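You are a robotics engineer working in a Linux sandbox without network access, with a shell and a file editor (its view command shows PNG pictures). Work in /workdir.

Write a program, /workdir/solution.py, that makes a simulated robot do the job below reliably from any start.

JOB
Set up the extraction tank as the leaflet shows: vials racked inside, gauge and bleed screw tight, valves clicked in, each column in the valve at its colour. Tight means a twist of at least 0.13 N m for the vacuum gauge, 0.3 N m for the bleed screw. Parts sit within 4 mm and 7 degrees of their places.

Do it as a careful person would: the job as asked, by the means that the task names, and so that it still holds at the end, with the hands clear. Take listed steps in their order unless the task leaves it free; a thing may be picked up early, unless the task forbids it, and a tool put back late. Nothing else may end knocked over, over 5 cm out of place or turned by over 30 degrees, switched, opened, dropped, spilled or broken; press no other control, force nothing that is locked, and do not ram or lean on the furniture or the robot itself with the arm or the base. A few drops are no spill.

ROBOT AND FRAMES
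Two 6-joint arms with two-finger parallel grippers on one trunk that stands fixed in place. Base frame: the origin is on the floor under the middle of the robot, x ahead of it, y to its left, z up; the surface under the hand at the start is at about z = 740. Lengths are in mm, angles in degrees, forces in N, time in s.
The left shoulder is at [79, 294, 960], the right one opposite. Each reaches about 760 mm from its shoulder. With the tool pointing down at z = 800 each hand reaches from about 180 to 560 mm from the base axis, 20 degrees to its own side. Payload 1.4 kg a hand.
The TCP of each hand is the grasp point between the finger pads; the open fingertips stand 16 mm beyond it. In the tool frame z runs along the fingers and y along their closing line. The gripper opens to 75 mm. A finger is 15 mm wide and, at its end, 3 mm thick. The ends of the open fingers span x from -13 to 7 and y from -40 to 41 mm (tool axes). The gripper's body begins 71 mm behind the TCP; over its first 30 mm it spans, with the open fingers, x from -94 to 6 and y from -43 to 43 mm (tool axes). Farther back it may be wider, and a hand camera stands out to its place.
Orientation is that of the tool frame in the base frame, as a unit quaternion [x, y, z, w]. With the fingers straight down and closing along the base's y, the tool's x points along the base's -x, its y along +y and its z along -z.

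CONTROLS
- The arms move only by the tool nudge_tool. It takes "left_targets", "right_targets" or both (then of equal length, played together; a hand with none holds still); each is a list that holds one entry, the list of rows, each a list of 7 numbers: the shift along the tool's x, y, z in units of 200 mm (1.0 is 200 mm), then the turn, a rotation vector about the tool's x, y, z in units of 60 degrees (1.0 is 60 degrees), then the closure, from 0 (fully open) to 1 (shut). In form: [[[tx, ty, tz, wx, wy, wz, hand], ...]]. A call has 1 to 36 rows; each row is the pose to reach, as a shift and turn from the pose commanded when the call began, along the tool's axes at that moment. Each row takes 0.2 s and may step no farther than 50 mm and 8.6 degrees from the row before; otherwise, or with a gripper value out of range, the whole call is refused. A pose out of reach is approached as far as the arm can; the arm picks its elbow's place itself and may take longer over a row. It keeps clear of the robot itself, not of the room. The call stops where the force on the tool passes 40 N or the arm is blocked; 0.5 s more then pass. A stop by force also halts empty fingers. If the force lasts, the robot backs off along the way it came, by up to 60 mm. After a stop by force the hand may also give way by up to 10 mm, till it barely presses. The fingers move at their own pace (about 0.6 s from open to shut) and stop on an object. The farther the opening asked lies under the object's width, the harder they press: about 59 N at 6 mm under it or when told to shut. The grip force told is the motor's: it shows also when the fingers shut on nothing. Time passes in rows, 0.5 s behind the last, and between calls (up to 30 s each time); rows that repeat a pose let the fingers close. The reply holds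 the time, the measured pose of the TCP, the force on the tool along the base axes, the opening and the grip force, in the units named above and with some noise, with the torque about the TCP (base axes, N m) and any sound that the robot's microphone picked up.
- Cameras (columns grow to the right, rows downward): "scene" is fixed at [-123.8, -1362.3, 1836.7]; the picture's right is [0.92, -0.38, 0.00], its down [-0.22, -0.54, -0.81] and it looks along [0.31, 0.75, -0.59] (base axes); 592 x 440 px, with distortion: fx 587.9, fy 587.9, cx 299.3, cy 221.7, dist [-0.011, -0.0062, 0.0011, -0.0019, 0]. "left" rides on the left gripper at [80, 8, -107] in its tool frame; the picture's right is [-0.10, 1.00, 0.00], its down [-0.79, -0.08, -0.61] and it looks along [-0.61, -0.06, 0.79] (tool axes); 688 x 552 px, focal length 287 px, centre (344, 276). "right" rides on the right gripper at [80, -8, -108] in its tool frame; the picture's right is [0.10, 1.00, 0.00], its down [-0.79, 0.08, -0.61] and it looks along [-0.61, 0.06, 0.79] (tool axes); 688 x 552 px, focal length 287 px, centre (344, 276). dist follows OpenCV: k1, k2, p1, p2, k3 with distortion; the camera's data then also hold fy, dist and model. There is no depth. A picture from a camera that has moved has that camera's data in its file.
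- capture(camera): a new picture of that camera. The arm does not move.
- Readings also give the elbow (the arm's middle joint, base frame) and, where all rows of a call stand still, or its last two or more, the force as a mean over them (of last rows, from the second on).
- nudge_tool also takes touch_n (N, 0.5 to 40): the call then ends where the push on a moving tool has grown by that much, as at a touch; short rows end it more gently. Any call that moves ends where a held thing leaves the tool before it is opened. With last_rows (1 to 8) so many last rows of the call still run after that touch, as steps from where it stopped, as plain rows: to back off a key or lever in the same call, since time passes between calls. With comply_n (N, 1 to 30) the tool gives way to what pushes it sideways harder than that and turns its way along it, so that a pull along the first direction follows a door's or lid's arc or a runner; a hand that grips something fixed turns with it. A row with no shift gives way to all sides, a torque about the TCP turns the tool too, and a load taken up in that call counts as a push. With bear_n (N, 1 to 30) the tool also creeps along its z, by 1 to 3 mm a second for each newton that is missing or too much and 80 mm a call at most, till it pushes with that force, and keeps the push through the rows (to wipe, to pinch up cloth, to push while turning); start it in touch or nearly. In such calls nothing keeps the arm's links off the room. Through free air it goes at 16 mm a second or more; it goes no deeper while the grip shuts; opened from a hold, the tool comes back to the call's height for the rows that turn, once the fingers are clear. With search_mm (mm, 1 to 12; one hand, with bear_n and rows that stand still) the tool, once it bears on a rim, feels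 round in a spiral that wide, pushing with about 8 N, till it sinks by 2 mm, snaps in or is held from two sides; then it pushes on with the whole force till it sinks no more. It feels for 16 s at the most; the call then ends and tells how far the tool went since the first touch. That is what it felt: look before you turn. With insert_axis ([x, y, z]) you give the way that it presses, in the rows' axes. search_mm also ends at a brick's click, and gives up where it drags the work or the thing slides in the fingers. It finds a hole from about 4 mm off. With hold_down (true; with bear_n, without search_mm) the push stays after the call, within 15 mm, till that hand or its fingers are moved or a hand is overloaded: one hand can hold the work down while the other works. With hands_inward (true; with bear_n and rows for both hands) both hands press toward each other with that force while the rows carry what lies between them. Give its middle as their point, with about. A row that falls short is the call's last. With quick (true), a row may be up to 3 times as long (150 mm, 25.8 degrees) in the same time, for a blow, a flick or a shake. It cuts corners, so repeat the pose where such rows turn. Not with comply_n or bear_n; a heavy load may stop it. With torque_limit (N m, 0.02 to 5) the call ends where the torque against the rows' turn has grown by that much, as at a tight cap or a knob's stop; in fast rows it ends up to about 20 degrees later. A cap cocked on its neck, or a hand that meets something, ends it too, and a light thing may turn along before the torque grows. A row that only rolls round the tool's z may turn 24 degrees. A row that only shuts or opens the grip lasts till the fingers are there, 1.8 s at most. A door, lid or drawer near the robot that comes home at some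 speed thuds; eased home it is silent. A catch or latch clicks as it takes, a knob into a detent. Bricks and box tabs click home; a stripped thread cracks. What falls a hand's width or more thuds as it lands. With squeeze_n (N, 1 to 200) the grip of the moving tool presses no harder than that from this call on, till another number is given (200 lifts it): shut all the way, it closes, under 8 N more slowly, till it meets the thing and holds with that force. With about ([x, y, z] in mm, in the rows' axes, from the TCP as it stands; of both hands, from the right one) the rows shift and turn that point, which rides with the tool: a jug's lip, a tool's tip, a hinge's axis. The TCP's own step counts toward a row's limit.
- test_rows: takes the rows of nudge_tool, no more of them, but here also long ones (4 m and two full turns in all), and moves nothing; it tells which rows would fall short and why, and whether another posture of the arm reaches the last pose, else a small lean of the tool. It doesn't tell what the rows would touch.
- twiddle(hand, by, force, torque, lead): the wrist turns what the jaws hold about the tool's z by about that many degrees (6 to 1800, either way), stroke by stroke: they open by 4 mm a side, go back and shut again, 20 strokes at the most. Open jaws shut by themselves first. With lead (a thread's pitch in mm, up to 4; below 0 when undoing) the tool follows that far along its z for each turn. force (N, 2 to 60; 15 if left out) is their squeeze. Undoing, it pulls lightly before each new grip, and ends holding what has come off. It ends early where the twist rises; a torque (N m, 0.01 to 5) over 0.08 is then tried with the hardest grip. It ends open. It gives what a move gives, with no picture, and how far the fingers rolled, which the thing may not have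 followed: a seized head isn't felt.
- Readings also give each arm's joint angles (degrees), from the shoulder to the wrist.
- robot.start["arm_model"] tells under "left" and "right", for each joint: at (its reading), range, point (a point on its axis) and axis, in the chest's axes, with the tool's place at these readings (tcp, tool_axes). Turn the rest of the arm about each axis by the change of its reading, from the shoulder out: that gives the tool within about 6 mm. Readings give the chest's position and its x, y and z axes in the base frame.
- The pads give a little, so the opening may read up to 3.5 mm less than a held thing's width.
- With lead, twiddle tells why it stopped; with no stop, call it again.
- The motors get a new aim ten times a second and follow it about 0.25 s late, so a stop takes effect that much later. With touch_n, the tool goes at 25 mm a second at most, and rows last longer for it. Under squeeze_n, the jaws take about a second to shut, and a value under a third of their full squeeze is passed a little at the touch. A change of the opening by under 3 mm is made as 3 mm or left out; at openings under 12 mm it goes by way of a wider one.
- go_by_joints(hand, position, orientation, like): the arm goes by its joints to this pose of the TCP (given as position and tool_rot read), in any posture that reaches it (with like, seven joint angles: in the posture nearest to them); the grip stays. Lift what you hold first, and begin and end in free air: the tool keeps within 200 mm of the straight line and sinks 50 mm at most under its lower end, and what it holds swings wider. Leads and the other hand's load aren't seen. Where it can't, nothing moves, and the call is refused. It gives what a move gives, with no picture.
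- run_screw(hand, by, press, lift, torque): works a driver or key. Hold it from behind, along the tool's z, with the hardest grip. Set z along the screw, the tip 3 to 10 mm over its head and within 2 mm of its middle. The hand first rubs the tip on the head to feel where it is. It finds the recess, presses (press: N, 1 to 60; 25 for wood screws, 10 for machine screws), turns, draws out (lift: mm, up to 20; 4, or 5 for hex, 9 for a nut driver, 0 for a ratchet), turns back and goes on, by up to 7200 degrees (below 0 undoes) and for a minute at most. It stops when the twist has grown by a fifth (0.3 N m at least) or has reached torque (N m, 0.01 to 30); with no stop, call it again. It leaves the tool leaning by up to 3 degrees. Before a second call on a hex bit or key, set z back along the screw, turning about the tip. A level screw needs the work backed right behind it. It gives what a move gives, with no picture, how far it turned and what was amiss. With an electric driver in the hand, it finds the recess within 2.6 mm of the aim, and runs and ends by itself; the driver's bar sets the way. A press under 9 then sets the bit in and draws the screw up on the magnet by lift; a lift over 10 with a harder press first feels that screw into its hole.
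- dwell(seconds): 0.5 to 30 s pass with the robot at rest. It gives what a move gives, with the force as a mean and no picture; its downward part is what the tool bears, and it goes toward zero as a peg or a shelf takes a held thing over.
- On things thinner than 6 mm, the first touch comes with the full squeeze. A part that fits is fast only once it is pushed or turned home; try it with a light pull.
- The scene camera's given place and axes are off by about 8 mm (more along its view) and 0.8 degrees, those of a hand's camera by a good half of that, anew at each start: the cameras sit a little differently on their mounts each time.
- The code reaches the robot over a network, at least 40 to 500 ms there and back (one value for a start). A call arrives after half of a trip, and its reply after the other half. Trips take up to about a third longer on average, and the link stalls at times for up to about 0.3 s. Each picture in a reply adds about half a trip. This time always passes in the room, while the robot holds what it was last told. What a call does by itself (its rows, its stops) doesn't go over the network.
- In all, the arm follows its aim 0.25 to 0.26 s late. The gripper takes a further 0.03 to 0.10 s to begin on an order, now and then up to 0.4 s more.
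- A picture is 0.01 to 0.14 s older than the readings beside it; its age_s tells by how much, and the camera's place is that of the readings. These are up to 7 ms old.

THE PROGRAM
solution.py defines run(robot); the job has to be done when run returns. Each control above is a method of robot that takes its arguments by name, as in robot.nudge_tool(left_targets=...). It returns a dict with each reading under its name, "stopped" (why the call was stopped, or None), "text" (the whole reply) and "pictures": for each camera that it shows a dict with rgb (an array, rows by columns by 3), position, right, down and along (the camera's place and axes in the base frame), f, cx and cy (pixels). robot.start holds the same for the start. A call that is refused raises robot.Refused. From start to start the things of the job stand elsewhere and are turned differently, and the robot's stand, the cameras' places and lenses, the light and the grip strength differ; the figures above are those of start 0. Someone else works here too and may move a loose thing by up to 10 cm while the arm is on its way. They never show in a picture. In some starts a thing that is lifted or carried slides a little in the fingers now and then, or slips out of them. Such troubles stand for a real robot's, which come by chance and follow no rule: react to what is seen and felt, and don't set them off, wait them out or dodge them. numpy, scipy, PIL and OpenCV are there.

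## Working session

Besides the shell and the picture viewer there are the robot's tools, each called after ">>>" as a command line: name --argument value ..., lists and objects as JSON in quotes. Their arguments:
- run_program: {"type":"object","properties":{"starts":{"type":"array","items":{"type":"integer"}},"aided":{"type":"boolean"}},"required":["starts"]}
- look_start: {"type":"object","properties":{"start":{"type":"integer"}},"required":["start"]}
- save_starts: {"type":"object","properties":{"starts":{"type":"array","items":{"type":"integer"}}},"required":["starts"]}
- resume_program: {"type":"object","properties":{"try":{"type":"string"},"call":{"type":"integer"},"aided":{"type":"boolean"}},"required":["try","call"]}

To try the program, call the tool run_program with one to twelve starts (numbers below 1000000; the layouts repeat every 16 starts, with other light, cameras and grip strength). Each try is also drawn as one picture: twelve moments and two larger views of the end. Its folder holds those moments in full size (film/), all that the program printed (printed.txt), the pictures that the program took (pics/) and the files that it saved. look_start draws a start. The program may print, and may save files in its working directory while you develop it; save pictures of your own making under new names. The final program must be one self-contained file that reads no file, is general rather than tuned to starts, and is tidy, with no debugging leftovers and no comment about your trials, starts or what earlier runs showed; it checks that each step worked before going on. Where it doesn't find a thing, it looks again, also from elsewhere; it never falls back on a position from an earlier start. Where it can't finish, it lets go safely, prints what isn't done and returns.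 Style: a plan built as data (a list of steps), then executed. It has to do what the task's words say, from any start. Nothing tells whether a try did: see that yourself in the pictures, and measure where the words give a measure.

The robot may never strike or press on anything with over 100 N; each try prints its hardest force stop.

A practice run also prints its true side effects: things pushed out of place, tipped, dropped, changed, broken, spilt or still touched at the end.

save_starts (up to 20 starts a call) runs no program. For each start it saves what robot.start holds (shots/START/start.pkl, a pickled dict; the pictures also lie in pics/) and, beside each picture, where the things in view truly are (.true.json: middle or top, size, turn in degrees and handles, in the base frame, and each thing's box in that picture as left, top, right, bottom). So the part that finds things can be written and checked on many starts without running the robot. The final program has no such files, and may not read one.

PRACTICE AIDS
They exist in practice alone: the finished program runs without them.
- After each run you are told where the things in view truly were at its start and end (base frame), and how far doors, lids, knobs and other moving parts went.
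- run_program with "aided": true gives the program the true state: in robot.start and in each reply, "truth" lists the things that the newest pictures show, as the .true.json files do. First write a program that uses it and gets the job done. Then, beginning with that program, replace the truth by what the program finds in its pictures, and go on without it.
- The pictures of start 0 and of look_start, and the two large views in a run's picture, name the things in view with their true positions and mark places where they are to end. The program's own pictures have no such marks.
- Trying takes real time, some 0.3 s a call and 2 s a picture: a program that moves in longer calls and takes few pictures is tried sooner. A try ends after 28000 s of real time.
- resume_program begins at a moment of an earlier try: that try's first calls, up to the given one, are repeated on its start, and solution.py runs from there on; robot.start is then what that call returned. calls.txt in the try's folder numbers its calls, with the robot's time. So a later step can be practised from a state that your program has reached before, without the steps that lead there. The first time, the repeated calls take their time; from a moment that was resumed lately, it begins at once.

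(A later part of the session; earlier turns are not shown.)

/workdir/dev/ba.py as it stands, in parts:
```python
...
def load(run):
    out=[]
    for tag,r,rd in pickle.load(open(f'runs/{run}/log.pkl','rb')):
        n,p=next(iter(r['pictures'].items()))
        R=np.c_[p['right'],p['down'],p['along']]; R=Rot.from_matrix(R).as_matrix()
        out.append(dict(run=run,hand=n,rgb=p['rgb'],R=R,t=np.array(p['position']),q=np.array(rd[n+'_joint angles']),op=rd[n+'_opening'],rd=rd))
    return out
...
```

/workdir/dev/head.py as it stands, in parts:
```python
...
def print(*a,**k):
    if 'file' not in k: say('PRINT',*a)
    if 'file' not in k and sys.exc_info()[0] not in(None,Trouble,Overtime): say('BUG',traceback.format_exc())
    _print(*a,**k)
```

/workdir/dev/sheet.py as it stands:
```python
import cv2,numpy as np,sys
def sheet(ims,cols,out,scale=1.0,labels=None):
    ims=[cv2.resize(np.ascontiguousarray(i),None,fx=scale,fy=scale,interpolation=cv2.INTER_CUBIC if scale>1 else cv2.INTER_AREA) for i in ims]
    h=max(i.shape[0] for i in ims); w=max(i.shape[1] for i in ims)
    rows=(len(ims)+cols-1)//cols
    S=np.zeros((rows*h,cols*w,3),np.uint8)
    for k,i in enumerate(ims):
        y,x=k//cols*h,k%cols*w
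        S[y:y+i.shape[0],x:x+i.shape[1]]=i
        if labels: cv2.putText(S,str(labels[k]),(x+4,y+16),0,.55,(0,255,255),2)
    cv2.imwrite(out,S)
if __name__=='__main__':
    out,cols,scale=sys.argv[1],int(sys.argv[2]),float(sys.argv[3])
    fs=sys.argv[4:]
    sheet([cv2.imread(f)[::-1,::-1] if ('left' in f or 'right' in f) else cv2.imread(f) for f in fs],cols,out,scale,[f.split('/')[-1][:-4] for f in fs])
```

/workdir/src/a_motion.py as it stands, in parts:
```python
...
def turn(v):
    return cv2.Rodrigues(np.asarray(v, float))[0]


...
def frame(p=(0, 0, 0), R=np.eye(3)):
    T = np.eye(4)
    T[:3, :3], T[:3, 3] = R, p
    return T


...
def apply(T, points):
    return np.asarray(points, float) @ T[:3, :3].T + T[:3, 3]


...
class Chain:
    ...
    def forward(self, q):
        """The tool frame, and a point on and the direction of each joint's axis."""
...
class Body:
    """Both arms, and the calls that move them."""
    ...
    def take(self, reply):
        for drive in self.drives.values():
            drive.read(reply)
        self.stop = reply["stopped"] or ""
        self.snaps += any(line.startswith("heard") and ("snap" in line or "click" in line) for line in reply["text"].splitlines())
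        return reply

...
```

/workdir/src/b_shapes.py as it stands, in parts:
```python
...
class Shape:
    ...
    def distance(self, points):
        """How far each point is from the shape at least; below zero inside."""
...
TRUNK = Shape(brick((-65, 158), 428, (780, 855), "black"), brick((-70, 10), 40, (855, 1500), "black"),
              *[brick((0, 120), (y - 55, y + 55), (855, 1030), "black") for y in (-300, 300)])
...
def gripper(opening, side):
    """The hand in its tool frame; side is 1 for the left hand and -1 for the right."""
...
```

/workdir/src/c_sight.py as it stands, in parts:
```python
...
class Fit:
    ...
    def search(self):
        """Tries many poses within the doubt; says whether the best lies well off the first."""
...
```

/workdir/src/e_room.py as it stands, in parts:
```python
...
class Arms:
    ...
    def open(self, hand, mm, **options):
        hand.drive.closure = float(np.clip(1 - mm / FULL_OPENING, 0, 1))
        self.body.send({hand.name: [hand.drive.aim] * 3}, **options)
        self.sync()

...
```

View /workdir/runs/015_start35/film.png

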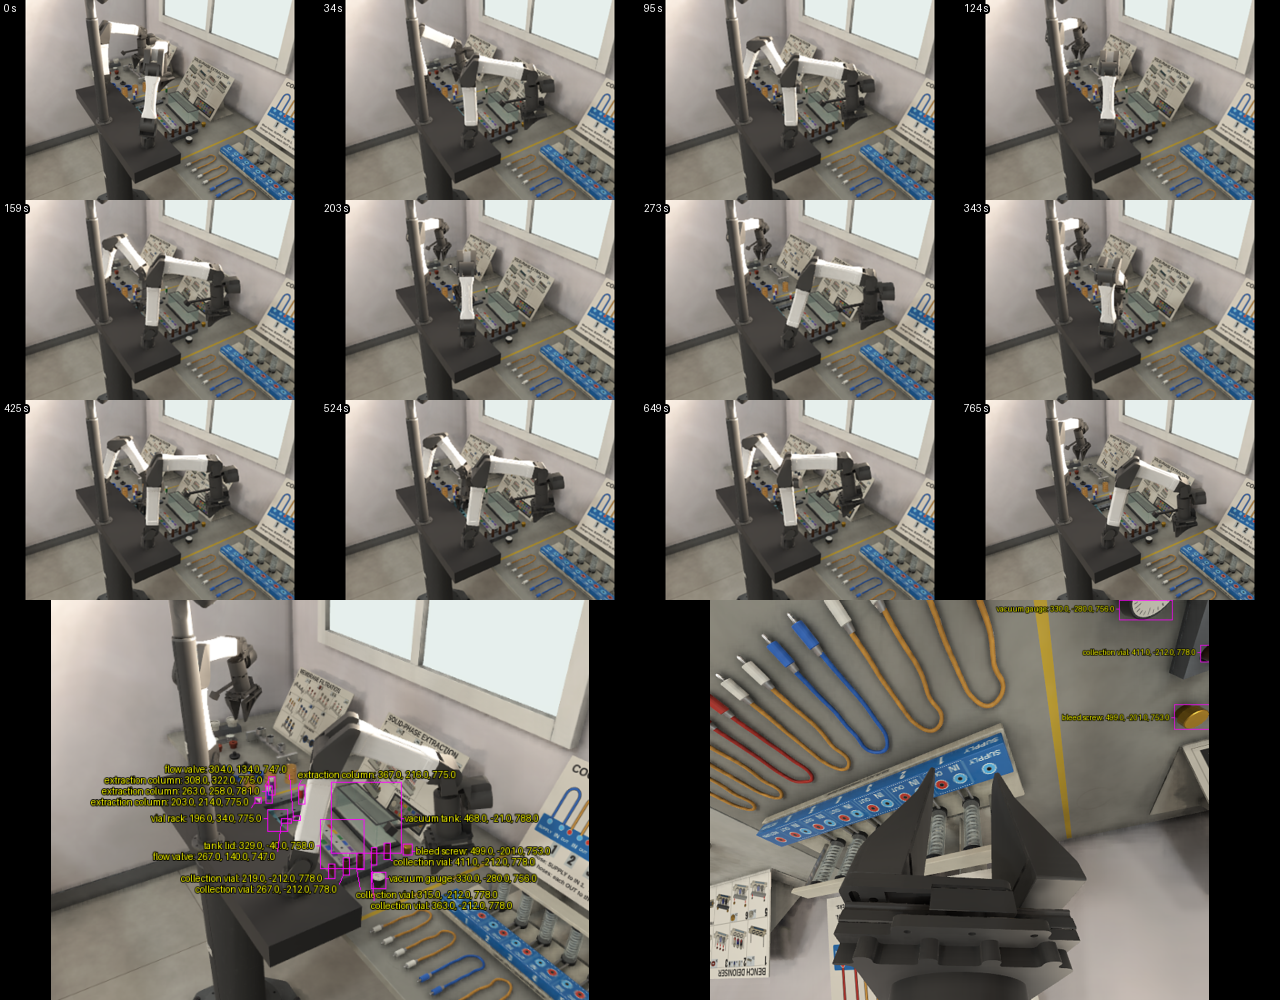

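```bash
cd /workdir; cat src/a_motion.py | sed -n 1,310p
```

```text
import re
from collections import namedtuple
from functools import cached_property, lru_cache
from itertools import product

import cv2
import numpy as np
from scipy.spatial.transform import Rotation

UP = np.array([0.0, 0.0, 1.0])
BENCH = 740.0
JOINTS = [0, 1, 3, 4, 5, 6]
SPRINGS = np.array([80.0, 80.0, 80.0, 10.0, 10.0, 10.0])     # N m per radian
DEAD_BAND = np.radians([0.43, 0.86, 0.6, 0.6, 0.4, 0.52])    # first guess, refined while moving
BACKLASH = np.radians([0.15, 0.06, 0.0, 0.05, 0.08, 0.06])
LINK_MASSES = [1.5, 1.0, 0.45, 0.4, 0.7]
FULL_OPENING = 75.0


class Trouble(Exception):
    """A step did not work as it should."""


# ---------------------------------------------------------------- geometry

def unit(v):
    v = np.asarray(v, float)
    return v / np.maximum(np.linalg.norm(v, axis=-1, keepdims=True), 1e-12)


def norm(v):
    return float(np.linalg.norm(v))


def cross(a, b):
    return np.array([a[1] * b[2] - a[2] * b[1], a[2] * b[0] - a[0] * b[2], a[0] * b[1] - a[1] * b[0]])


def angle_about(axis, a, b):
    """The turn in radians about a unit axis that takes a toward b."""
    return np.arctan2(axis @ cross(a, b), a @ b - (a @ axis) * (b @ axis))


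def turn(v):
    return cv2.Rodrigues(np.asarray(v, float))[0]


def turn_of(R):
    return Rotation.from_matrix(R).as_rotvec()


def frame(p=(0, 0, 0), R=np.eye(3)):
    T = np.eye(4)
    T[:3, :3], T[:3, 3] = R, p
    return T


def inverse(T):
    return frame(-T[:3, :3].T @ T[:3, 3], T[:3, :3].T)


def apply(T, points):
    return np.asarray(points, float) @ T[:3, :3].T + T[:3, 3]


def shifted(T, d):
    return frame(T[:3, 3] + d, T[:3, :3])


def blend(A, B, s):
    return frame(A[:3, 3] + s * (B[:3, 3] - A[:3, 3]),
                 turn(s * turn_of(B[:3, :3] @ A[:3, :3].T)) @ A[:3, :3])


def gap(A, B):
    """Distance in mm and angle in degrees between two frames."""
    return norm(A[:3, 3] - B[:3, 3]), np.degrees(norm(turn_of(A[:3, :3] @ B[:3, :3].T)))


def spin(degrees):
    return turn([0, 0, np.radians(degrees)])


def heading(v):
    return float(np.degrees(np.arctan2(v[1], v[0])))


def wrap(degrees, period=360.0):
    return (degrees + period / 2) % period - period / 2


def tool(p, yaw=0.0, pitch=0.0):
    """Tool frame that faces along yaw; pitch 0 points down, 90 points level. The pads stay upright."""
    return frame(p, spin(yaw) @ turn([0, -np.radians(pitch), 0]) @ np.diag([-1.0, 1.0, -1.0]))


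# ---------------------------------------------------------------- arms

class Chain:
    """Kinematics of one arm."""

    def __init__(self, model, chest):
        self.at = np.radians(np.array(model["at"])[JOINTS])
        self.low, self.high = np.radians(np.array(model["range"])[JOINTS]).T
        self.points = np.array(model["point"])[JOINTS] + chest
        self.axes = unit(np.array(model["axis"])[JOINTS])
        axes = Rotation.from_matrix(np.array(model["tool_axes"]).T).as_matrix()
        self.home = frame(np.array(model["tcp"]) + chest, axes)
        self.home_wrist = self.points[4] + self.axes[4] * (self.axes[4] @ (self.points[5] - self.points[4]))
        self.wrist = apply(inverse(self.home), self.home_wrist)
        self.low[2] = self.at[2] - angle_about(self.axes[1], *np.diff(self.points[1:4], axis=0))    # elbow straight

    def forward(self, q):
        """The tool frame, and a point on and the direction of each joint's axis."""
        R, t = np.eye(3), np.zeros(3)
        points, axes = np.empty((6, 3)), np.empty((6, 3))
        for j in range(6):
            points[j], axes[j] = R @ self.points[j] + t, R @ self.axes[j]
            R = R @ turn(self.axes[j] * (q[j] - self.at[j]))
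            t = points[j] - R @ self.points[j]
        return frame(t, R) @ self.home, points, axes

    def jacobian(self, q):
        T, points, axes = self.forward(q)
        return np.vstack([np.cross(axes, T[:3, 3] - points).T, axes.T])

    def solve(self, T):
        """Joint angles with the elbow up for a tool frame, whatever their ranges; None if it is too far."""
        (post, shoulder, elbow, knee), (pan, pitch, _, _, bend, roll) = self.points[:4], self.axes
        wrist = apply(T, self.wrist)
        first = angle_about(pan, self.home_wrist - post, wrist - post)
        back = turn(-first * pan)
        R, wrist = back @ T[:3, :3] @ self.home[:3, :3].T, post + back @ (wrist - post)
        fifth = np.arccos(np.clip(pitch @ R @ roll * np.sign(pitch @ cross(roll, bend)), -1, 1)) - self.at[4]
        total = angle_about(pitch, turn(fifth * bend) @ roll, R @ roll)
        sixth = angle_about(roll, pitch, (turn(total * pitch) @ turn(fifth * bend)).T @ R @ pitch)
        span = wrist - turn(total * pitch) @ (self.home_wrist - knee) - shoulder
        upper, lower = elbow - shoulder, knee - elbow
        cosine = (span @ span - upper @ upper - lower @ lower) / (2 * norm(upper) * norm(lower))
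        if abs(cosine) > 1:
            return None
        third = np.arccos(cosine) + self.low[2] - self.at[2]
        second = angle_about(pitch, upper + turn(third * pitch) @ lower, span)
        return wrap(self.at + [first, second, third, total - second - third, fifth, sixth], 2 * np.pi)

    def strength(self, q):
        """How many newtons the arm can bear down with before a joint yields too far."""
        return float((0.19 * SPRINGS / np.maximum(1e-3 * np.abs(self.jacobian(q)[2]), 1e-6)).min())

    def weight_torques(self, q):
        T, points, axes = self.forward(q)
        centres = np.array([(points[1] + points[2]) / 2, (points[2] + points[3]) / 2,
                            (points[3] + points[4]) / 2, points[4], points[5] + 30 * T[:3, 2]])
        moments = np.array(LINK_MASSES)[:, None] * centres
        torques = np.zeros(6)
        for j in range(1, 6):
            lever = moments[j - 1:].sum(0) - sum(LINK_MASSES[j - 1:]) * points[j]
            torques[j] = -9.81e-3 * (lever[1] * axes[j, 0] - lever[0] * axes[j, 1])
        return torques


class Drive:
    """Moves one arm by joint paths and makes up for its soft, sticky joints."""

    def __init__(self, name, start):
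        self.name = name
        self.chain = Chain(start["arm_model"][name], np.array([0.0, 0.0, round(start["chest position"][2])]))
        self.closure = max(0.0, 1 - start[name + "_opening"] / FULL_OPENING)
        self.q = None
        self.read(start)
        self.lag = np.stack([np.zeros(6), DEAD_BAND], 1)          # per joint: bias and half dead band
        self.lag_cov = np.array([np.diag([0.01 ** 2, (0.4 * w) ** 2]) for w in DEAD_BAND])
        self.anchor()

    def read(self, reply):
        name = self.name
        self.told = frame(reply[name + "_position"], Rotation.from_quat(reply[name + "_tool_rot"]).as_matrix())
        rough = np.radians(np.array(reply[name + "_joint angles"])[JOINTS])
        T = self.chain.forward(rough)[0]
        J = self.chain.jacobian(rough) * np.array([10, 10, 10, 1e3, 1e3, 1e3])[:, None]
        error = np.r_[10 * (self.told[:3, 3] - T[:3, 3]), 1e3 * turn_of(self.told[:3, :3] @ T[:3, :3].T)]
        self.motors = rough + np.linalg.solve(J.T @ J + 1e6 * np.eye(6), J.T @ error)
        self.trail(self.motors if self.q is None else self.q)
        self.opening = reply[name + "_opening"]
        self.grip_force = reply[name + "_grip_force"]
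        self.force = np.array(reply[name + "_contact_force"])
        self.torque = np.array(reply[name + "_ft_torque"])

    def trail(self, before):
        """The joints stay where they were before, as far as the gears' backlash lets them."""
        self.q = np.clip(before, self.motors - BACKLASH, self.motors + BACKLASH)

    def anchor(self):
        """Takes the command to be where the arm is, after a call that moved it by itself."""
        self.aim = self.motors.copy()
        self.way = np.zeros(6)
        self.lag[:, 0] = 0
        self.unsettle(0.015)

    def unsettle(self, radians):
        self.lag_cov[:, 0, 0] += radians ** 2

    def aims(self, path, wrench=None):
        """Commanded joint angles that make the arm follow a path while it pushes with a wrench."""
        out, way, mark = [], self.way.copy(), self.q.copy()
        for k, q in enumerate(path):
            moving = np.abs(q - mark) > np.radians(0.04)
            way[moving] = np.sign(q - mark)[moving]
            mark[moving] = q[moving]
            aim = q + self.lag[:, 0] + self.lag[:, 1] * way
            if wrench is not None:
                aim = aim + self.chain.jacobian(q).T @ (wrench[k] * [1e-3, 1e-3, 1e-3, 1, 1, 1]) / SPRINGS
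            out.append(np.clip(aim, self.chain.low + 0.004, self.chain.high - 0.004))
        return out, way

    def learn(self, before):
        """Updates the friction model from where a move through free air has ended."""
        travel = np.abs(self.q - before).max()
        for j in range(6):
            P = self.lag_cov[j] + np.diag([(0.0012 + 0.012 * min(travel, 1.0)) ** 2, 0.0003 ** 2])
            h = np.array([1.0, self.way[j]])
            gain = P @ h / (h @ P @ h + 0.0006 ** 2)
            self.lag[j] += gain * (self.aim[j] - self.q[j] - h @ self.lag[j])
            self.lag[j, 1] = np.clip(self.lag[j, 1], 0.2 * DEAD_BAND[j], 2.5 * DEAD_BAND[j])
            self.lag_cov[j] = P - np.outer(gain, h @ P)

    def fits_rows(self, a, b, count):
        """Whether a number of rows will do to get from one commanded posture to another."""
        frames = [self.chain.forward(a + (b - a) * k / count)[0] for k in range(count + 1)]
        return all(mm < 44 and degrees < 7.6 for mm, degrees in map(gap, frames, frames[1:]))

    def batch(self, aims):
        """How many of some commanded postures fit into one call, whose turn has to stay under half a circle."""
        turns = 60 * np.array(self.rows(aims[:36]))[:, 3:6]
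        steps = np.linalg.norm(np.diff(turns, axis=0, prepend=0), axis=1)
        return int(np.argmax(np.r_[(np.linalg.norm(turns, axis=1) > 150) | (steps > 8.4), True]))

    def rows(self, aims):
        origin = inverse(self.chain.forward(self.aim)[0])
        frames = [origin @ self.chain.forward(aim)[0] for aim in aims]
        return [[float(v) for v in np.r_[T[:3, 3] / 200, np.degrees(turn_of(T[:3, :3])) / 60, self.closure]] for T in frames]


class Body:
    """Both arms, and the calls that move them."""

    def __init__(self, robot):
        self.robot = robot
        self.drives = {name: Drive(name, robot.start) for name in ("left", "right")}
        self.snaps = 0                            # how often something has been heard to snap in
        self.stop = ""                            # why the last call was stopped

    def take(self, reply):
        for drive in self.drives.values():
            drive.read(reply)
        self.stop = reply["stopped"] or ""
        self.snaps += any(line.startswith("heard") and ("snap" in line or "click" in line) for line in reply["text"].splitlines())
        return reply

    def readings(self):
        return {name: (drive.q, drive.opening) for name, drive in self.drives.items()}

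    def send(self, aims, **options):
        """Plays commanded joint paths of equal length; says whether they ran to their end."""
        drives = [self.drives[name] for name in aims]
        rows = {drive.name: [] for drive in drives}
        last = {drive.name: drive.aim for drive in drives}
        for k in range(len(aims[drives[0].name])):
            parts = next(n for n in range(1, 999) if all(d.fits_rows(last[d.name], aims[d.name][k], n) for d in drives))
            for name in rows:
                rows[name] += [last[name] + (aims[name][k] - last[name]) * (i + 1) / parts for i in range(parts)]
                last[name] = aims[name][k]
        while rows[drives[0].name]:
            count = min(drive.batch(rows[drive.name]) for drive in drives)
            targets = {drive.name + "_targets": [drive.rows(rows[drive.name][:count])] for drive in drives}
            reply = self.take(self.robot.nudge_tool(**targets, **options))
            short = re.search(r"out of reach.*?row (\d+)", reply["text"])
            for drive in drives:
                drive.aim = rows[drive.name][(int(short[1]) if short else count) - 1]
                del rows[drive.name][:count]
                if reply["stopped"]:
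                    drive.anchor()
                elif short:
                    drive.unsettle(0.01)
            if reply["stopped"] or short:
                return False
        return True

    def follow(self, paths, wrenches=None, slop=np.inf, **options):
        """Moves along joint paths, one per arm; a miss of under slop mm is put down to the joints' friction."""
        count = max(len(path) for path in paths.values())
        aims, before = {}, {}
        for name, path in paths.items():
            drive = self.drives[name]
            before[name] = drive.q
            aims[name], drive.way = drive.aims(path, (wrenches or {}).get(name))
            aims[name] += [aims[name][-1]] * (count - len(path))
        done = self.send(aims, **options)
        for name, path in paths.items() if done else ():
            drive, came = self.drives[name], before[name].copy()
            for q in path:
                came = np.where(np.abs(q - path[-1]) > np.radians(1), q, came)
            drive.trail(came)
            if gap(drive.told, drive.chain.forward(path[-1])[0])[0] < slop:
                drive.learn(before[name])
        return done
```

```bash
cd /workdir; sed -n 1,260p src/c_sight.py; grep -n "TRUNK" src/b_shapes.py
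```

```text
# ---------------------------------------------------------------- what is believed

class Thing:
    """A part, or a camera: its frame within its parent, which is a hand, another thing or nothing."""

    def __init__(self, kind, slot):
        self.kind, self.slot = kind, slot
        self.name = kind + " column" * (kind in COLOURS)
        self.shape = SHAPES.get(kind)
        self.local, self.parent = None, None
        self.big = self.shape is not None and self.shape.radius > 60
        self.lost = self.shape is not None
        self.misses = 0                           # how many pictures in a row have failed to show it
        self.sunk_to = 0.0                        # the height up to which it is in a holder
        self.failed = []                          # the hands and grips that have not worked on it
        self.goal = None                          # the seat that it is bound for
        self.fast = False                         # whether a catch or a thread holds it there

    def pose(self):
        return self.local if self.parent is None else self.parent.pose() @ self.local

    def middle(self):
        return apply(self.pose(), self.shape.centre)

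    def root(self):
        return self if self.parent is None else self.parent.root()

    def twists(self):
        """How the frame moves (at the base's origin) with each uncertain number."""
        J, R = np.zeros((6, UNKNOWNS)), np.eye(3)
        if self.parent is not None:
            J, R = self.parent.twists(), self.parent.pose()[:3, :3]
        J[:, self.slot] = carried(-self.pose()[:3, 3]) @ np.kron(np.eye(2), R)
        return J

    def correct(self, step):
        self.local = twisted(self.local, step, self.local[:3, 3])


# A place within a host (None: the bench). It is entered from depth mm above; a thing less than slack mm over it is in.
# Its lock is what makes a thing fast there, if anything does: "snap" or "thread".
Seat = namedtuple("Seat", "host frame depth slack lock", defaults=(4.0, None))


def seat_frame(seat):
    return seat.frame if seat.host is None else seat.host.pose() @ seat.frame


def offset_from(thing, seat):
    """How far a thing is beside and above its seat, and by how many degrees it leans.

    A long thing is measured at its worse end, a round one at its foot or where it passes the seat's mouth."""
    T, S = thing.pose(), seat_frame(seat)
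    sunk = np.clip(S[2, 3] + seat.depth - T[2, 3], 0, seat.depth)
    points = np.outer([-1, 1], [thing.shape.half[0], 0, 0]) if thing.big else [sunk * UP]
    errors = apply(T, points) - apply(S, points)
    return np.linalg.norm(errors[:, :2], axis=1).max(), errors[:, 2].max(), np.degrees(np.arccos(np.clip(T[:3, 2] @ S[:3, 2], -1, 1)))


def is_in(thing, seat):
    beside, above, lean = offset_from(thing, seat)
    if seat.host is None:
        return beside < 18 and above < 8 and lean < 30
    return beside < 3.5 + (2 if thing.big else seat.depth / 30) and -5 < above < seat.slack and lean < 12


class Hand:
    """The true tool frame of an arm. Its errors: 6 joint offsets, 6 of play, 2 of sag and 5 of the shoulder's place."""

    def __init__(self, drive, slot):
        self.drive, self.name, self.chain, self.slot = drive, drive.name, drive.chain, slot
        self.side = 1 if self.name == "left" else -1
        self.errors = np.r_[np.zeros(12), SAG, np.zeros(5)]
        self.q, self.opening = drive.q, drive.opening
        self.parent = self.camera = self.held = self.gripped = self.source = self.grey = None
        self.kind, self.lost = "hand", False
        self.cache = (None, None)

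    @property
    def shape(self):
        return gripper(round(self.opening), self.side)

    def holds(self):
        return self.held is not None and self.opening > 0.65 * self.gripped

    def effects(self, q):
        torques = self.chain.weight_torques(q)
        return np.c_[np.eye(6), np.eye(6), torques * [0, 1, 1, 0, 0, 0], torques * [0, 0, 0, 1, 1, 1]]

    def base(self):
        return twisted(np.eye(4), np.r_[self.errors[14:], 0], self.chain.points[0])

    def forward(self, q):
        """The true tool frame and joint axes for a reading."""
        T, points, axes = self.chain.forward(q + self.effects(q) @ self.errors[:14])
        base = self.base()
        return base @ T, apply(base, points), axes @ base[:3, :3].T

    def solve(self, T, exact=True):
        """The reading at which the tool truly has a frame; None if it is out of reach."""
        true = self.chain.solve(inverse(self.base()) @ T)
        if true is None:
            return None
        q = true - self.errors[:6]
        if exact:
            q = true - self.effects(q) @ self.errors[:14]
        return q if self.leeway(q) > 0 else None

    def leeway(self, q):
        """How many degrees the tightest joint has left, as it is read and as it truly stands."""
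        offsets = self.errors[:6]
        return np.degrees(min((q + np.minimum(offsets, 0) - self.chain.low - STAY_OFF).min(),
                              (self.chain.high - STAY_OFF * [1, 1, 0, 1, 1, 1] - q - np.maximum(offsets, 0)).min()))

    def trunk_room(self, q, opening=40):
        """How far the hand keeps from the robot's body, both truly and as the robot reckons."""
        corners = gripper(round(opening), self.side).extremes
        return TRUNK.distance(np.vstack([apply(T, corners) for T in (self.forward(q)[0], self.chain.forward(q)[0])])).min()

    def state(self):
        key = self.q.tobytes() + self.errors.tobytes()
        if key != self.cache[0]:
            self.cache = key, self.forward(self.q)
        return self.cache[1]

    def pose(self):
        return self.state()[0]

    def root(self):
        return self

    def twists(self):
        _, points, axes = self.state()
        J = np.zeros((6, UNKNOWNS))
        J[:, self.slot] = np.c_[np.vstack([np.cross(points, axes).T, axes.T]) @ self.effects(self.q),
                                carried(-points[0])[:, :5]]
        return J

    def correct(self, step):
        self.errors = self.errors + step


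ARM_ERRORS = 19
UNKNOWNS = 2 * ARM_ERRORS + 6 * 26
COARSE = 4                                        # pixels to one of a rendering
PLAY = np.radians([0.07, 0.06, 0.08, 0.12, 0.1, 0.1])
STAY_OFF = np.radians([2, 2, 10, 1.5, 20, 1.5])    # from the joints' ends and from singular postures
SAG = np.radians([0.03, 0.45])                    # per N m, of the big and of the small joints


def carried(offset):
    """Takes a twist to a point that lies at an offset from its own."""
    M = np.eye(6)
    M[:3, 3:] = np.cross(offset, np.eye(3))
    return M


def twisted(T, twist, centre):
    R = turn(twist[3:])
    return frame(centre + twist[:3] + R @ (T[:3, 3] - centre), R @ T[:3, :3])


def spread(mm, degrees):
    """Covariance of a twist from its standard deviations along and about each axis."""
    return np.diag(np.r_[np.broadcast_to(mm, 3), np.radians(np.broadcast_to(degrees, 3))] ** 2)


class Belief:
    """A Kalman filter over the arms' errors, the cameras' mounts and the poses of all parts."""

    def __init__(self, body, pictures):
        self.cov = np.zeros((UNKNOWNS, UNKNOWNS))
        self.hands = {name: Hand(drive, slice(ARM_ERRORS * k, ARM_ERRORS * (k + 1)))
                      for k, (name, drive) in enumerate(body.drives.items())}
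        self.things = []
        self.area = None                          # the corners of the part of the bench that the job takes up
        for name, hand in self.hands.items():
            picture = pictures[name]
            axes = Rotation.from_matrix(np.c_[picture["right"], picture["down"], picture["along"]]).as_matrix()
            hand.camera = self.add("camera")
            hand.camera.local, hand.camera.parent = inverse(hand.drive.told) @ frame(picture["position"], axes), hand
        self.forget_arms()

    def add(self, kind):
        first = 2 * ARM_ERRORS + 6 * len(self.things)
        self.things.append(Thing(kind, slice(first, first + 6)))
        return self.things[-1]

    def known(self):
        return [thing for thing in self.things if thing.shape and not thing.root().lost]

    def lose(self, thing):
        thing.local, thing.parent, thing.lost = thing.pose(), None, True

    def forget(self, thing):
        thing.local, thing.parent, thing.lost = None, None, True
        self.reset(thing, 0.0)

    def other(self, hand):
        return self.hands["right" if hand.name == "left" else "left"]

    def reset(self, block, cov):
        self.cov[block.slot, :] = self.cov[:, block.slot] = 0
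        self.cov[block.slot, block.slot] = cov

    def forget_arms(self):
        for hand in self.hands.values():
            self.reset(hand, np.diag(np.r_[np.radians([0.8, 0.8, 0.8, 2.8, 1.6, 2.2]), PLAY, 0.6 * SAG,
                                           13, 4, 4, np.radians([0.4, 0.8])] ** 2))
            self.reset(hand.camera, spread([6, 5, 7], 0.6))

    def put(self, thing, T, cov, parent=None, pivot=None):
        """Sets a pose anew; cov is about the pivot and along the parent's axes."""
        thing.local, thing.parent, thing.lost = T if parent is None else inverse(parent.pose()) @ T, parent, False
        thing.misses = 0
        self.reset(thing, 0.0)
        self.loosen(thing, cov, thing.middle() if pivot is None else pivot)

    def loosen(self, thing, cov, pivot):
        R = np.eye(3) if thing.parent is None else thing.parent.pose()[:3, :3]
        M = carried((thing.pose()[:3, 3] - pivot) @ R)
        self.cov[thing.slot, thing.slot] += M @ cov @ M.T

    def advance(self, readings):
        """Takes new joint readings and openings; the play fades with the way gone."""
        for name, (q, opening) in readings.items():
            hand = self.hands[name]
            kept = np.exp(-np.abs(q - hand.q).max() / 0.5)
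            play = slice(hand.slot.start + 6, hand.slot.start + 12)
            self.cov[play, :] *= kept
            self.cov[:, play] *= kept
            self.cov[play, play] += np.diag(PLAY ** 2 * (1 - kept ** 2))
            hand.errors = hand.errors * np.r_[np.ones(6), np.full(6, kept), np.ones(7)]
            hand.q, hand.opening = q, opening

    def link(self, thing, seer):
        """How a thing's middle moves against another frame with each uncertain number."""
        return carried(apply(thing.pose(), thing.shape.centre)) @ (thing.twists() - seer.twists())

    def doubt(self, thing, seer):
        H = self.link(thing, seer)
        return H @ self.cov @ H.T

    def slack(self, hand, point):
        """How unsure it is where a point by the known things lies, as a hand's camera sees it."""
        anchors = [thing.twists() for thing in self.known() if thing.parent is None][:1]
        H = carried(point) @ (hand.camera.twists() - sum(anchors))
        return H @ self.cov @ H.T

    def scene(self, *without):
        things = self.known() + list(self.hands.values())
        return [(thing.shape, thing.pose()) for thing in things if thing not in without] + [(TRUNK, np.eye(4))]

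    def rendering(self, view):
        """Coarse pictures of the depth, the colour and the number of the known things in a view."""
        self.advance(view.readings)
        eye = view.hand.camera.pose()
        grid = np.dstack(np.meshgrid(*(np.arange(0, n, COARSE) + (COARSE - 1) / 2 for n in view.size)))
        rays = view.rays(eye, grid.reshape(-1, 2))
166:TRUNK = Shape(brick((-65, 158), 428, (780, 855), "black"), brick((-70, 10), 40, (855, 1500), "black"),
```

```bash
cd /workdir; sed -n 130,183p src/b_shapes.py; cat dev/rep.py | head -40; cat dev/dry.py | head -120
```

```text
    def distance(self, points):
        """How far each point is from the shape at least; below zero inside."""
        x, y, z = points = np.ascontiguousarray(points.T)
        across, along, radius, low, high = self.rods.T[..., None]
        bricks = (self.normals @ points - self.offsets[..., None]).max(1, initial=-np.inf)
        rods = np.maximum(np.sqrt((x - across) ** 2 + (y - along) ** 2) - radius, np.maximum(low - z, z - high))
        return np.vstack([bricks, rods]).min(0)


def decal(z):
    return z, z + 0.1


SHAPES = {
    "tank": Shape(brick(142, 50, (0, 7), "black"), brick(130.2, 39, (7, 12.7), "floor"),
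                  *walls(130, 39, 7, (12.7, 92), "glass"), *walls(130.4, 39.2, 7.5, (92, 92.7), "black")),
    "rack": Shape(brick(121, 30, (0, 2.8), "teal"), brick(99.8, 14, (2.8, 9.2), "teal"), brick(99.8, 14, (32, 51.7), "teal"),
                  *[brick(sorted((92.4 * s, 99.8 * s)), 14, (9.2, 32), "teal") for s in (-1, 1)],
                  *[brick(sorted((92.4 * s, 99.8 * s)), 9.6, (51.7, 69.3), "teal") for s in (-1, 1)],
                  *[rod(8.3, decal(51.7), "pit", x) for x in SLOTS]),
    "lid": Shape(brick(122, 31, (0, 6), "black"), brick(130, 39, (6, 11.9), "grey"), brick(126, 15.1, (11.9, 25.6), "grey"),
                 *[brick((x - 12, x + 12), y, decal(11.9), colour)
                   for x, colour in zip(SLOTS, COLOURS) for y in ((-35, -19), (19, 35))],
                 *[rod(3.3, decal(25.6), "hole", x) for x in SLOTS],
                 *[rod(4.8, (25.6, 37), "grey", x) for x in (-STUD, STUD)], shaded_to=10),
    "strip": Shape(brick(117.8, 16, (0, 14), "slate"), *[rod(3.8, decal(14), "hole", x) for x in STORES]),
    "tray": Shape(brick(117.8, 19, (0, 24.3), "slate")),
    "vial": Shape(rod(7.4, (0, 66), "brown"), rod(6.3, decal(66), "hole")),
    "gauge": Shape(rod(9.3, (0, 14.5), "brass"), rod(20, (14.5, 33), "black"), rod(18.2, decal(33), "white")),
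    "screw": Shape(rod(9.1, (0, 13.3), "brass"), rod(13, (13.3, 26), "brass")),
    "valve": Shape(rod(3.1, (0, 10), "white"), rod(5.6, (10, 18), "black"), rod(7.2, (18, 32), "black"),
                   rod(3.8, decal(32), "hole")),
    **{colour: Shape(rod(3, (0, 10), "white"), rod(7.4, (10, 23), "white"), rod(7.4, (23, 54.5), colour),
                     rod(7.4, (54.5, 67.7), "white"), rod(9.6, (67.7, 70), "white")) for colour in COLOURS},
}

TRUNK = Shape(brick((-65, 158), 428, (780, 855), "black"), brick((-70, 10), 40, (855, 1500), "black"),
              *[brick((0, 120), (y - 55, y + 55), (855, 1030), "black") for y in (-300, 300)])

# Cuts through a finger along the tool's z: z, front x, back x, thickness.
FINGER = np.array([[16, 4, -3, 2], [13, 6.5, -6.3, 2.5], [6, 6.5, -12.5, 3.7], [-2, 6.5, -19.1, 5.2],
                   [-12, 6.5, -25.3, 6.8], [-27, 6.5, -34.8, 12.9], [-42, 6.5, -45, 19.3], [-71, 6.5, -94, 24]])


@lru_cache(maxsize=None)
def gripper(opening, side):
    """The hand in its tool frame; side is 1 for the left hand and -1 for the right."""
    fingers = [(np.array([[cut[1 + a], sign * (opening / 2 + b * cut[3]), cut[0]]
                          for a in (0, 1) for b in (0, 1) for cut in pair]), "black")
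               for sign in (-1, 1) for pair in zip(FINGER, FINGER[1:])]
    camera = apply(frame([80, 8 * side, -107.5], turn([0, np.radians(-37.7), 0])), brick((-42, 8), 15, (-27, 3), "glass")[0])
    return Shape(*fingers, brick((-94, 7), max(43, opening / 2 + 22), (-101, -71), "black"),
                 brick((-80, 2), opening / 2 + 1, (-71, -62), "black"),
                 rod(33, (-215, -101), "black", -44), (camera, "glass"), brick((-15, 70), 12, (-143, -120), "glass"))
from lib import *
import time
from truth import things as truth_things
class End(Exception): pass
def load_calls(run):
    start,calls=pickle.load(open(f'/workdir/runs/{run}/calls.pkl','rb'))
    files=sorted((f for f in glob.glob(f'/workdir/runs/{run}/pics/*.png') if not os.path.basename(f).startswith('000_')),key=lambda f:int(os.path.basename(f).split('_')[0]))
    for c in calls:
        if c[0]=='capture' and not isinstance(c[2],str):
            for p in c[2]['pictures'].values():
                if isinstance(p['rgb'],int): p['rgb']=files[p['rgb']]
    return start,calls
class Replay:
    Refused=KeyError
    def __init__(s,run):
        s.start,s.calls=load_calls(run); s.k=0; s.npic=0
    def __getattr__(s,name):
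        def call(**k):
            if s.k>=len(s.calls): raise End()
            n,k0,r=s.calls[s.k][:3]; s.k+=1
            if n!=name: raise End('diverged at %d: %s for %s'%(s.k,name,n))
            s.npic+=name=='capture'
            return full(r)
        return call
def full(r):
    if r.get('pictures'): r=dict(r); r['pictures']={n:{**p,'rgb':np.ascontiguousarray(cv2.imread(p['rgb'])[...,::-1]) if isinstance(p['rgb'],str) else cv2.imdecode(p['rgb'],-1)} for n,p in r['pictures'].items()}
    return r
def setup(robot):
    body=Body(robot); B=Belief(body,robot.start['pictures']); arms=Arms(body,B); return body,B,arms,Eyes(body,B,arms)
def shots_of(run):
    "(hand, picture, readings) of every capture"
    R=Replay(run); body=Body(R); out=[]
    for c in R.calls:
        n,k,r=c[:3]
        if isinstance(r,str) or n=='test_rows': continue
        if n=='capture': out.append((k['camera'],full(r)['pictures'][k['camera']],c[3] if len(c)>3 else body.readings()))
        else: body.take(r)
    return R.start,out
def offline_survey(run):
    start,S=shots_of(run); body,B,arms,eyes=setup(FakeRobot(start)); V=[]; left=list(S)
"""dry run of the plan on a saved world: ideal arms, no pictures. args: S or S:seed (a loose thing is moved now and then)"""
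import sys,pickle,glob,os
src=''.join(open(f).read() for f in sorted(glob.glob('/workdir/src/*.py')))
open('/tmp/all.py','w').write(src); os.chdir('/tmp'); exec(compile(src,'/tmp/all.py','exec'))
WIDTH=[0]
def follow(self,paths,wrenches=None,slop=0,**o):
    for n,p in paths.items():
        d=self.drives[n]; d.q=d.aim=d.motors=np.array(p[-1]); d.opening=WIDTH[0] if d.closure>=1 else 75*(1-d.closure)
        d.torque=np.array([0,0,.2+(TURNS.pop() if 'torque_limit' in o and TURNS else 'torque_limit' in o)])
        assert d.q.shape==(6,)
    return True
TURNS=[]
Body.follow=follow
Body.send=lambda s,aims,**o:follow(s,aims)
Body.take=lambda s,r:r
Eyes.look=lambda s,h,*a,**k:{}
Eyes.snap=lambda s,h:None
Eyes.has_come_along=lambda *a:False
Eyes.slide=lambda *a:None
Eyes.absorb=lambda s,v,*a,**k:{t:1 for t in s.belief.known()}
_g=Hands.shut
def shut(s,h,t,g,*a,**k): WIDTH[0]=g.width; return _g(s,h,t,g,*a,**k)
Hands.shut=shut
_p=Hands.press
def press(s,h,pushes): _p(s,h,pushes); s.body.snaps+=len(pushes)>1
Hands.press=press
_d=Hands.draw
def draw(s,*a,**k): WIDTH[0]=7; return _d(s,*a,**k)
Hands.draw=draw
_t=Hands.screw_down
def screw_down(s,t,seat,tq): TURNS[:]=[0,0]; h=_t(s,t,seat,tq); t.local=seat.frame; return h
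Hands.screw_down=screw_down
_f=Hands.feels_bench
def feels(s,h,x,y):
    rise=Arms.rise; Arms.rise=lambda *a:(rise(*a),OK.append(1)); OK=[]
    try: _f(s,h,x,y)
    finally: Arms.rise=rise
    return bool(OK) and x>EDGE[0]
Hands.feels_bench=feels; EDGE=[0]
def scatter(B,t,rnd,far=100):
    "someone moves a loose thing"
    T=t.pose(); others=[o for o in B.known() if o is not t]
    for _ in range(200):
        a=rnd.uniform(0,6.3); d=rnd.uniform(40,far)*np.array([np.cos(a),np.sin(a),0]); N=turned(T,t.middle(),rnd.uniform(-1,1)*(15 if t.big else 180)); N=shifted(N,d)
        if t.sunk_to>BENCH+5 and not t.big: return
        c=apply(N,t.shape.cloud)
        if c[:,0].min()>EDGE[0]+10 and c[:,0].max()<720 and all(o.shape.distance(apply(inverse(o.pose()),c)).min()>6 for o in others): t.local=N; say('SCATTER',t.kind,t.middle()); return
def survey(self):
    B=self.belief; W=pickle.load(open(f'/workdir/dev/world{S}.pkl','rb'))
    for t,(k,T,sunk,lost) in zip(B.things[2:],W['things']):
        if not lost: B.put(t,T,spread(1,1)); t.sunk_to=sunk
    for n,(e,c) in W['hands'].items(): B.hands[n].errors=e
    EDGE[0]=self.parts['tank'][0].local[0,3]-335
    if SEED:
        rnd=np.random.default_rng(SEED*100+S)
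        for t in B.known():
            if t.kind in('valve','gauge','screw',*COLOURS) and rnd.random()<.5: scatter(B,t,rnd)
        for h in B.hands.values(): h.errors[:6]=np.radians(rnd.normal(size=6)*[.7,.7,.7,2.2,1.3,1.8])
    if os.environ.get('FLIP'):
        k=os.environ['FLIP']; t=self.parts[k][0]; t.local=t.local@frame([0,0,2*t.shape.centre[2]],np.diag([1.,-1,-1]))
    B.area=extent(B.known())
Eyes.survey=survey
exec(compile(open('/workdir/dev/head.py').read(),'/workdir/dev/head.py','exec'))
class Fake:
    Refused=KeyError
    def __init__(s,st): s.start=st
    def __getattr__(s,n): return lambda **k:dict(text='',stopped=None)
for A in sys.argv[1:]:
    S,SEED=map(int,(A+':0').split(':')[:2])
    LOG=open(f'/tmp/dry{A}.txt','w'); _print('==',A,flush=True); execute(Fake(pickle.load(open(f'/workdir/shots/{S}/start.pkl','rb'))),PLAN[:13] if os.environ.get('FLIP') else PLAN)
```

```bash
cd /workdir; cat dev/lib.py | head -30; cat > dev/t_trunk.py <<'EOF'
"for calls near the trunk: distance of the commanded hand from TRUNK, by whether the row was refused"
from lib import *
import re
for run in sys.argv[1:]:
    start,calls=pickle.load(open(f'/workdir/runs/{run}/calls.pkl','rb'))
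    class R: pass
    R.start=start; body=Body(R)
    cmd={n:d.chain.forward(d.aim)[0] for n,d in body.drives.items()}
    for i,(name,k,r) in enumerate(calls):
        if name!='nudge_tool' or isinstance(r,str): continue
        body.take(r)
        m=re.search(r"out of reach.*?row (\d+).*?short by ([\d.]+)",r['text'])
        for n,d in body.drives.items():
            rows=k.get(n+'_targets')
            if not rows: continue
            Ts=[cmd[n]@frame(np.array(x[:3])*200,turn(np.radians(np.array(x[3:6])*60))) for x in rows[0]]
            G=gripper(round(d.opening),1 if n=='left' else -1)
            ds=[TRUNK.distance(apply(T,G.extremes)).min() for T in Ts]
            if m and 'body' in r['text']:
                j=int(m[1])-1; P=apply(Ts[j],G.extremes); w=TRUNK.distance(P).argmin()
                print(run,i,n,'REFUSED row',j,'short',m[2],'cmd %.1f'%ds[j],'prev %.1f'%(ds[j-1] if j else -1),'told %.1f'%TRUNK.distance(apply(d.told,G.extremes)).min(),G.extremes[w].round(0),P[w].round(0))
                cmd[n]=Ts[j]
            else:
                if min(ds)<22:
                    j=int(np.argmin(ds)); P=apply(Ts[j],G.extremes); w=TRUNK.distance(P).argmin()
                    print(run,i,n,'   ok min %.1f'%min(ds),'told %.1f'%TRUNK.distance(apply(d.told,G.extremes)).min(),G.extremes[w].round(0),P[w].round(0))
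                cmd[n]=Ts[int(m[1])-1] if m else Ts[-1]
            if r['stopped']: cmd[n]=d.told
EOF
cd dev; export OPENBLAS_NUM_THREADS=1; python t_trunk.py 015_start35 | head -70
```

```text
"""loads src/*.py into one namespace; offline stubs"""
import glob,pickle,sys,types,numpy as np,cv2,os
np.set_printoptions(precision=2,suppress=True,linewidth=190)
sys.path.insert(0,'/workdir/dev')
for _f in sorted(glob.glob('/workdir/src/*.py')): exec(compile(open(_f).read(),_f,'exec'))
from sheet import sheet
class FakeRobot:
    def __init__(s,start): s.start=start
def offline(start):
    body=Body(FakeRobot(start)); return body,Belief(body,start['pictures'])
def draw(view,fits,s=2,gain=150,crop=None):
    im=cv2.resize(np.clip(view.image*gain,0,255).astype(np.uint8)[...,::-1],None,fx=s,fy=s,interpolation=cv2.INTER_CUBIC)
    im=np.ascontiguousarray(im)
    for f in fits:
        if not hasattr(f,'errors'): continue
        px=view.project(np.eye(4),apply(f.relative,f.points))[0]
        for p,e,u in zip(px,f.errors,f.sure):
            c=(0,255,0) if abs(e)<.6 and u>.5 else (0,255,255) if abs(e)<1.2 and u>.5 else (0,0,255)
            cv2.circle(im,tuple(np.round(((p+.5)*s-.5)*16).astype(int)),int(8*s**.5),c,-1,cv2.LINE_AA,4)
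    if crop is not None:
        x,y,r=crop; x=int(np.clip(x,r,688-r)); y=int(np.clip(y,r,552-r)); im=im[(y-r)*s:(y+r)*s,(x-r)*s:(x+r)*s]
    return np.ascontiguousarray(im[::-1,::-1])
KIND={'vacuum tank':'tank','vial rack':'rack','tank lid':'lid','collection vial':'vial','vacuum gauge':'gauge','bleed screw':'screw'}
def true_things(s):
    from truth import things
    out=[]; cols=None
    for t in things(s%16):
        if t['name'] in KIND: out.append((KIND[t['name']],frame([*t['centre'][:2],t['foot_top_z'][0]],spin(t['yaw']))))
    return out
def readings_of(p): return {n:(q-BACKLASH*p['way']*(n==p['hand']),p['opening'] if n==p['hand'] else 75.) for n,q in p['qs'].items()}
015_start35 27 left REFUSED row 14 short 3.0 cmd 20.4 prev 20.8 told 21.3 [  6. -25.  -2.] [178.  35. 872.]
015_start35 28 left    ok min 17.0 told 21.8 [ -3. -22.  16.] [175.  18. 845.]
015_start35 30 left    ok min 16.1 told 18.7 [ -3. -22.  16.] [174.  21. 822.]
015_start35 31 left    ok min 11.1 told 17.4 [ -3. -22.  16.] [169.  20. 781.]
015_start35 32 left    ok min 15.8 told 21.7 [ -3. -17.  16.] [174.  19. 779.]
015_start35 33 left    ok min 18.9 told 22.4 [ -3. -17.  16.] [177.  14. 798.]
015_start35 38 left    ok min 19.3 told 22.7 [ -3. -17.  16.] [177.  20. 840.]
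015_start35 39 left    ok min 15.7 told 21.2 [ -3. -17.  16.] [174.  16. 789.]
015_start35 40 left    ok min 15.5 told 21.2 [ -3. -17.  16.] [173.  16. 780.]
015_start35 41 left    ok min 15.4 told 21.4 [ -3. -17.  16.] [173.  16. 783.]
015_start35 42 left    ok min 11.2 told 17.4 [ -3. -22.  16.] [169.  17. 784.]
015_start35 43 left    ok min 15.6 told 19.4 [ -3. -22.  16.] [174.  12. 818.]
015_start35 46 right REFUSED row 29 short 7.0 cmd 15.1 prev 27.7 told 24.0 [ 6. 22. 13.] [173.  14. 855.]
015_start35 47 right    ok min 4.5 told 12.8 [ 6. 22. 13.] [162.  18. 856.]
015_start35 49 right REFUSED row 1 short 4.0 cmd 0.4 prev 2.5 told 11.1 [ 4. 22. 16.] [158.  22. 832.]
015_start35 50 right    ok min 4.4 told 15.3 [ 6. 22. 13.] [162.  23. 858.]
015_start35 51 right REFUSED row 1 short 12.0 cmd -1.8 prev 0.6 told 12.3 [ 4. 22. 16.] [156.  22. 831.]
015_start35 52 right    ok min 7.8 told 24.7 [ 4. 20. 16.] [163.  27. 863.]
015_start35 53 right REFUSED row 2 short 9.0 cmd -2.9 prev -1.3 told 11.1 [ 4. 22. 16.] [155.  21. 830.]
015_start35 54 right    ok min 4.3 told 29.8 [ 4. 20. 16.] [161.  25. 859.]
015_start35 55 right REFUSED row 2 short 10.0 cmd -5.1 prev -3.5 told 9.7 [ 4. 22. 16.] [153.  18. 824.]
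015_start35 56 right    ok min -1.8 told 33.2 [ 4. 22. 16.] [156.  21. 853.]
015_start35 57 right REFUSED row 4 short 10.0 cmd -7.1 prev -6.4 told 9.5 [ 4. 22. 16.] [151.  14. 813.]
015_start35 58 right REFUSED row 1 short 10.0 cmd -9.2 prev -8.0 told 8.1 [ 4. 22. 16.] [149.  13. 804.]
015_start35 59 right REFUSED row 3 short 7.0 cmd -10.1 prev -9.6 told 5.8 [ 4. 22. 16.] [148.  10. 797.]
015_start35 60 right    ok min -7.4 told 7.8 [ 4. 22. 16.] [151.  15. 817.]
015_start35 61 right    ok min 1.9 told 72.6 [ 6. 22. 13.] [160.  11. 806.]
015_start35 62 left REFUSED row 30 short 8.0 cmd -3.2 prev 5.6 told 10.2 [ -3. -22.  16.] [155.  -9. 821.]
015_start35 63 left REFUSED row 15 short 5.0 cmd -6.9 prev -4.0 told 10.5 [ -3. -22.  16.] [151. -11. 820.]
015_start35 64 left REFUSED row 7 short 5.0 cmd -9.1 prev -5.8 told 12.2 [ -3. -22.  16.] [149.  -7. 831.]
015_start35 65 left    ok min -7.9 told 16.7 [ -3. -22.  16.] [150.  -8. 819.]
015_start35 67 left    ok min 9.3 told 23.9 [ -3. -22.  16.] [167.  26. 828.]
015_start35 68 left    ok min 7.1 told 22.4 [ -3. -22.  16.] [165.  36. 806.]
015_start35 69 left    ok min 6.3 told 21.8 [ -3. -22.  16.] [164.  31. 797.]
015_start35 70 left    ok min 3.2 told 21.7 [ -3. -22.  16.] [161.  32. 810.]
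015_start35 71 left    ok min 11.3 told 25.0 [ -3. -17.  16.] [169.  40. 770.]
015_start35 72 left    ok min 14.7 told 26.1 [ -3. -17.  16.] [173.  36. 789.]
015_start35 74 left    ok min 15.8 told 26.4 [ -3. -17.  16.] [174.  36. 818.]
015_start35 75 left    ok min 16.1 told 27.6 [ -3. -17.  16.] [174.  36. 826.]
015_start35 77 left    ok min 6.3 told 22.2 [  4. -17.  16.] [164.  40. 798.]
015_start35 78 left    ok min 9.4 told 23.5 [ -3. -17.  16.] [167.  37. 794.]
015_start35 79 left    ok min 9.7 told 23.8 [ -3. -17.  16.] [168.  38. 771.]
015_start35 80 left    ok min 10.2 told 23.9 [ -3. -17.  16.] [168.  39. 775.]
015_start35 81 left    ok min 6.0 told 20.2 [ -3. -22.  16.] [164.  40. 776.]
015_start35 82 left    ok min 10.9 told 22.7 [ -3. -22.  16.] [169.  34. 797.]
015_start35 84 left    ok min 13.3 told 63.2 [  4. -22.  16.] [171.  42. 843.]
015_start35 85 right REFUSED row 29 short 5.0 cmd -11.8 prev 0.2 told 10.4 [ 6. 22. 13.] [146.   7. 796.]
015_start35 86 right REFUSED row 12 short 4.0 cmd -17.9 prev -18.5 told 11.0 [ 6. 24.  6.] [140.  15. 802.]
015_start35 87 right    ok min -25.6 told 10.0 [ 6. 22. 13.] [132.  -2. 822.]
015_start35 89 right REFUSED row 0 short 9.0 cmd -12.9 prev -1.0 told 9.1 [  6.  39. -42.] [144.   6. 842.]
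015_start35 90 right    ok min -14.1 told 26.8 [ 4. 22. 16.] [144.  18. 807.]
015_start35 91 right REFUSED row 2 short 13.0 cmd -10.8 prev -14.2 told 9.4 [  6.  39. -42.] [147.  12. 833.]
015_start35 92 right    ok min -11.8 told 32.8 [ 4. 22. 16.] [146.  22. 804.]
015_start35 93 right REFUSED row 2 short 5.0 cmd -12.5 prev -13.0 told 10.3 [  6.  39. -42.] [146.   9. 829.]
015_start35 94 right    ok min -12.1 told 31.1 [ 4. 22. 16.] [146.  22. 796.]
015_start35 95 right REFUSED row 2 short 4.0 cmd -9.8 prev -10.5 told 9.0 [  6.  39. -42.] [148.  14. 824.]
015_start35 96 right    ok min -8.6 told 26.7 [  6.  39. -42.] [148.  13. 846.]
015_start35 97 right REFUSED row 2 short 6.0 cmd -12.4 prev -11.9 told 11.1 [  6.  39. -42.] [146.   8. 820.]
015_start35 98 right REFUSED row 1 short 7.0 cmd -9.5 prev -10.6 told 9.0 [  6.  39. -42.] [148.  15. 812.]
015_start35 99 right REFUSED row 2 short 9.0 cmd -14.0 prev -13.7 told 3.6 [  6.  39. -42.] [144.   5. 805.]
015_start35 100 right REFUSED row 2 short 4.0 cmd -9.2 prev -11.1 told 5.7 [  6.  39. -42.] [149.  16. 800.]
015_start35 101 right    ok min -13.8 told 18.2 [  6.  39. -42.] [144.  -3. 822.]
015_start35 103 right REFUSED row 1 short 8.0 cmd -9.1 prev -8.9 told 11.1 [  6.  39. -42.] [149. -15. 794.]
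015_start35 104 right    ok min -5.3 told 39.7 [ 6. 25. -2.] [153.   0. 787.]
015_start35 105 right REFUSED row 3 short 10.0 cmd -5.9 prev -10.7 told 11.5 [  6.  44. -71.] [152. -29. 812.]
015_start35 106 right    ok min -11.4 told 38.9 [  6.  39. -42.] [147. -24. 819.]
015_start35 107 right REFUSED row 3 short 13.0 cmd -13.6 prev -13.2 told 10.4 [  6.  44. -71.] [144. -36. 800.]
015_start35 108 right    ok min -21.3 told 32.0 [  6.  39. -42.] [137. -34. 807.]
015_start35 109 right REFUSED row 3 short 7.0 cmd -13.2 prev -15.0 told 11.3 [  6.  44. -71.] [143. -39. 793.]
015_start35 110 right    ok min -19.4 told 28.5 [  6.  39. -42.] [139. -36. 800.]Traceback (most recent call last):
  File "/workdir/dev/t_trunk.py", line 26, in <module>
    print(run,i,n,'   ok min %.1f'%min(ds),'told %.1f'%TRUNK.distance(apply(d.told,G.extremes)).min(),G.extremes[w].round(0),P[w].round(0))
    ~~~~~^^^^^^^^^^^^^^^^^^^^^^^^^^^^^^^^^^^^^^^^^^^^^^^^^^^^^^^^^^^^^^^^^^^^^^^^^^^^^^^^^^^^^^^^^^^^^^^^^^^^^^^^^^^^^^^^^^^^^^^^^^^^^^^^^^
BrokenPipeError: [Errno 32] Broken pipe
```

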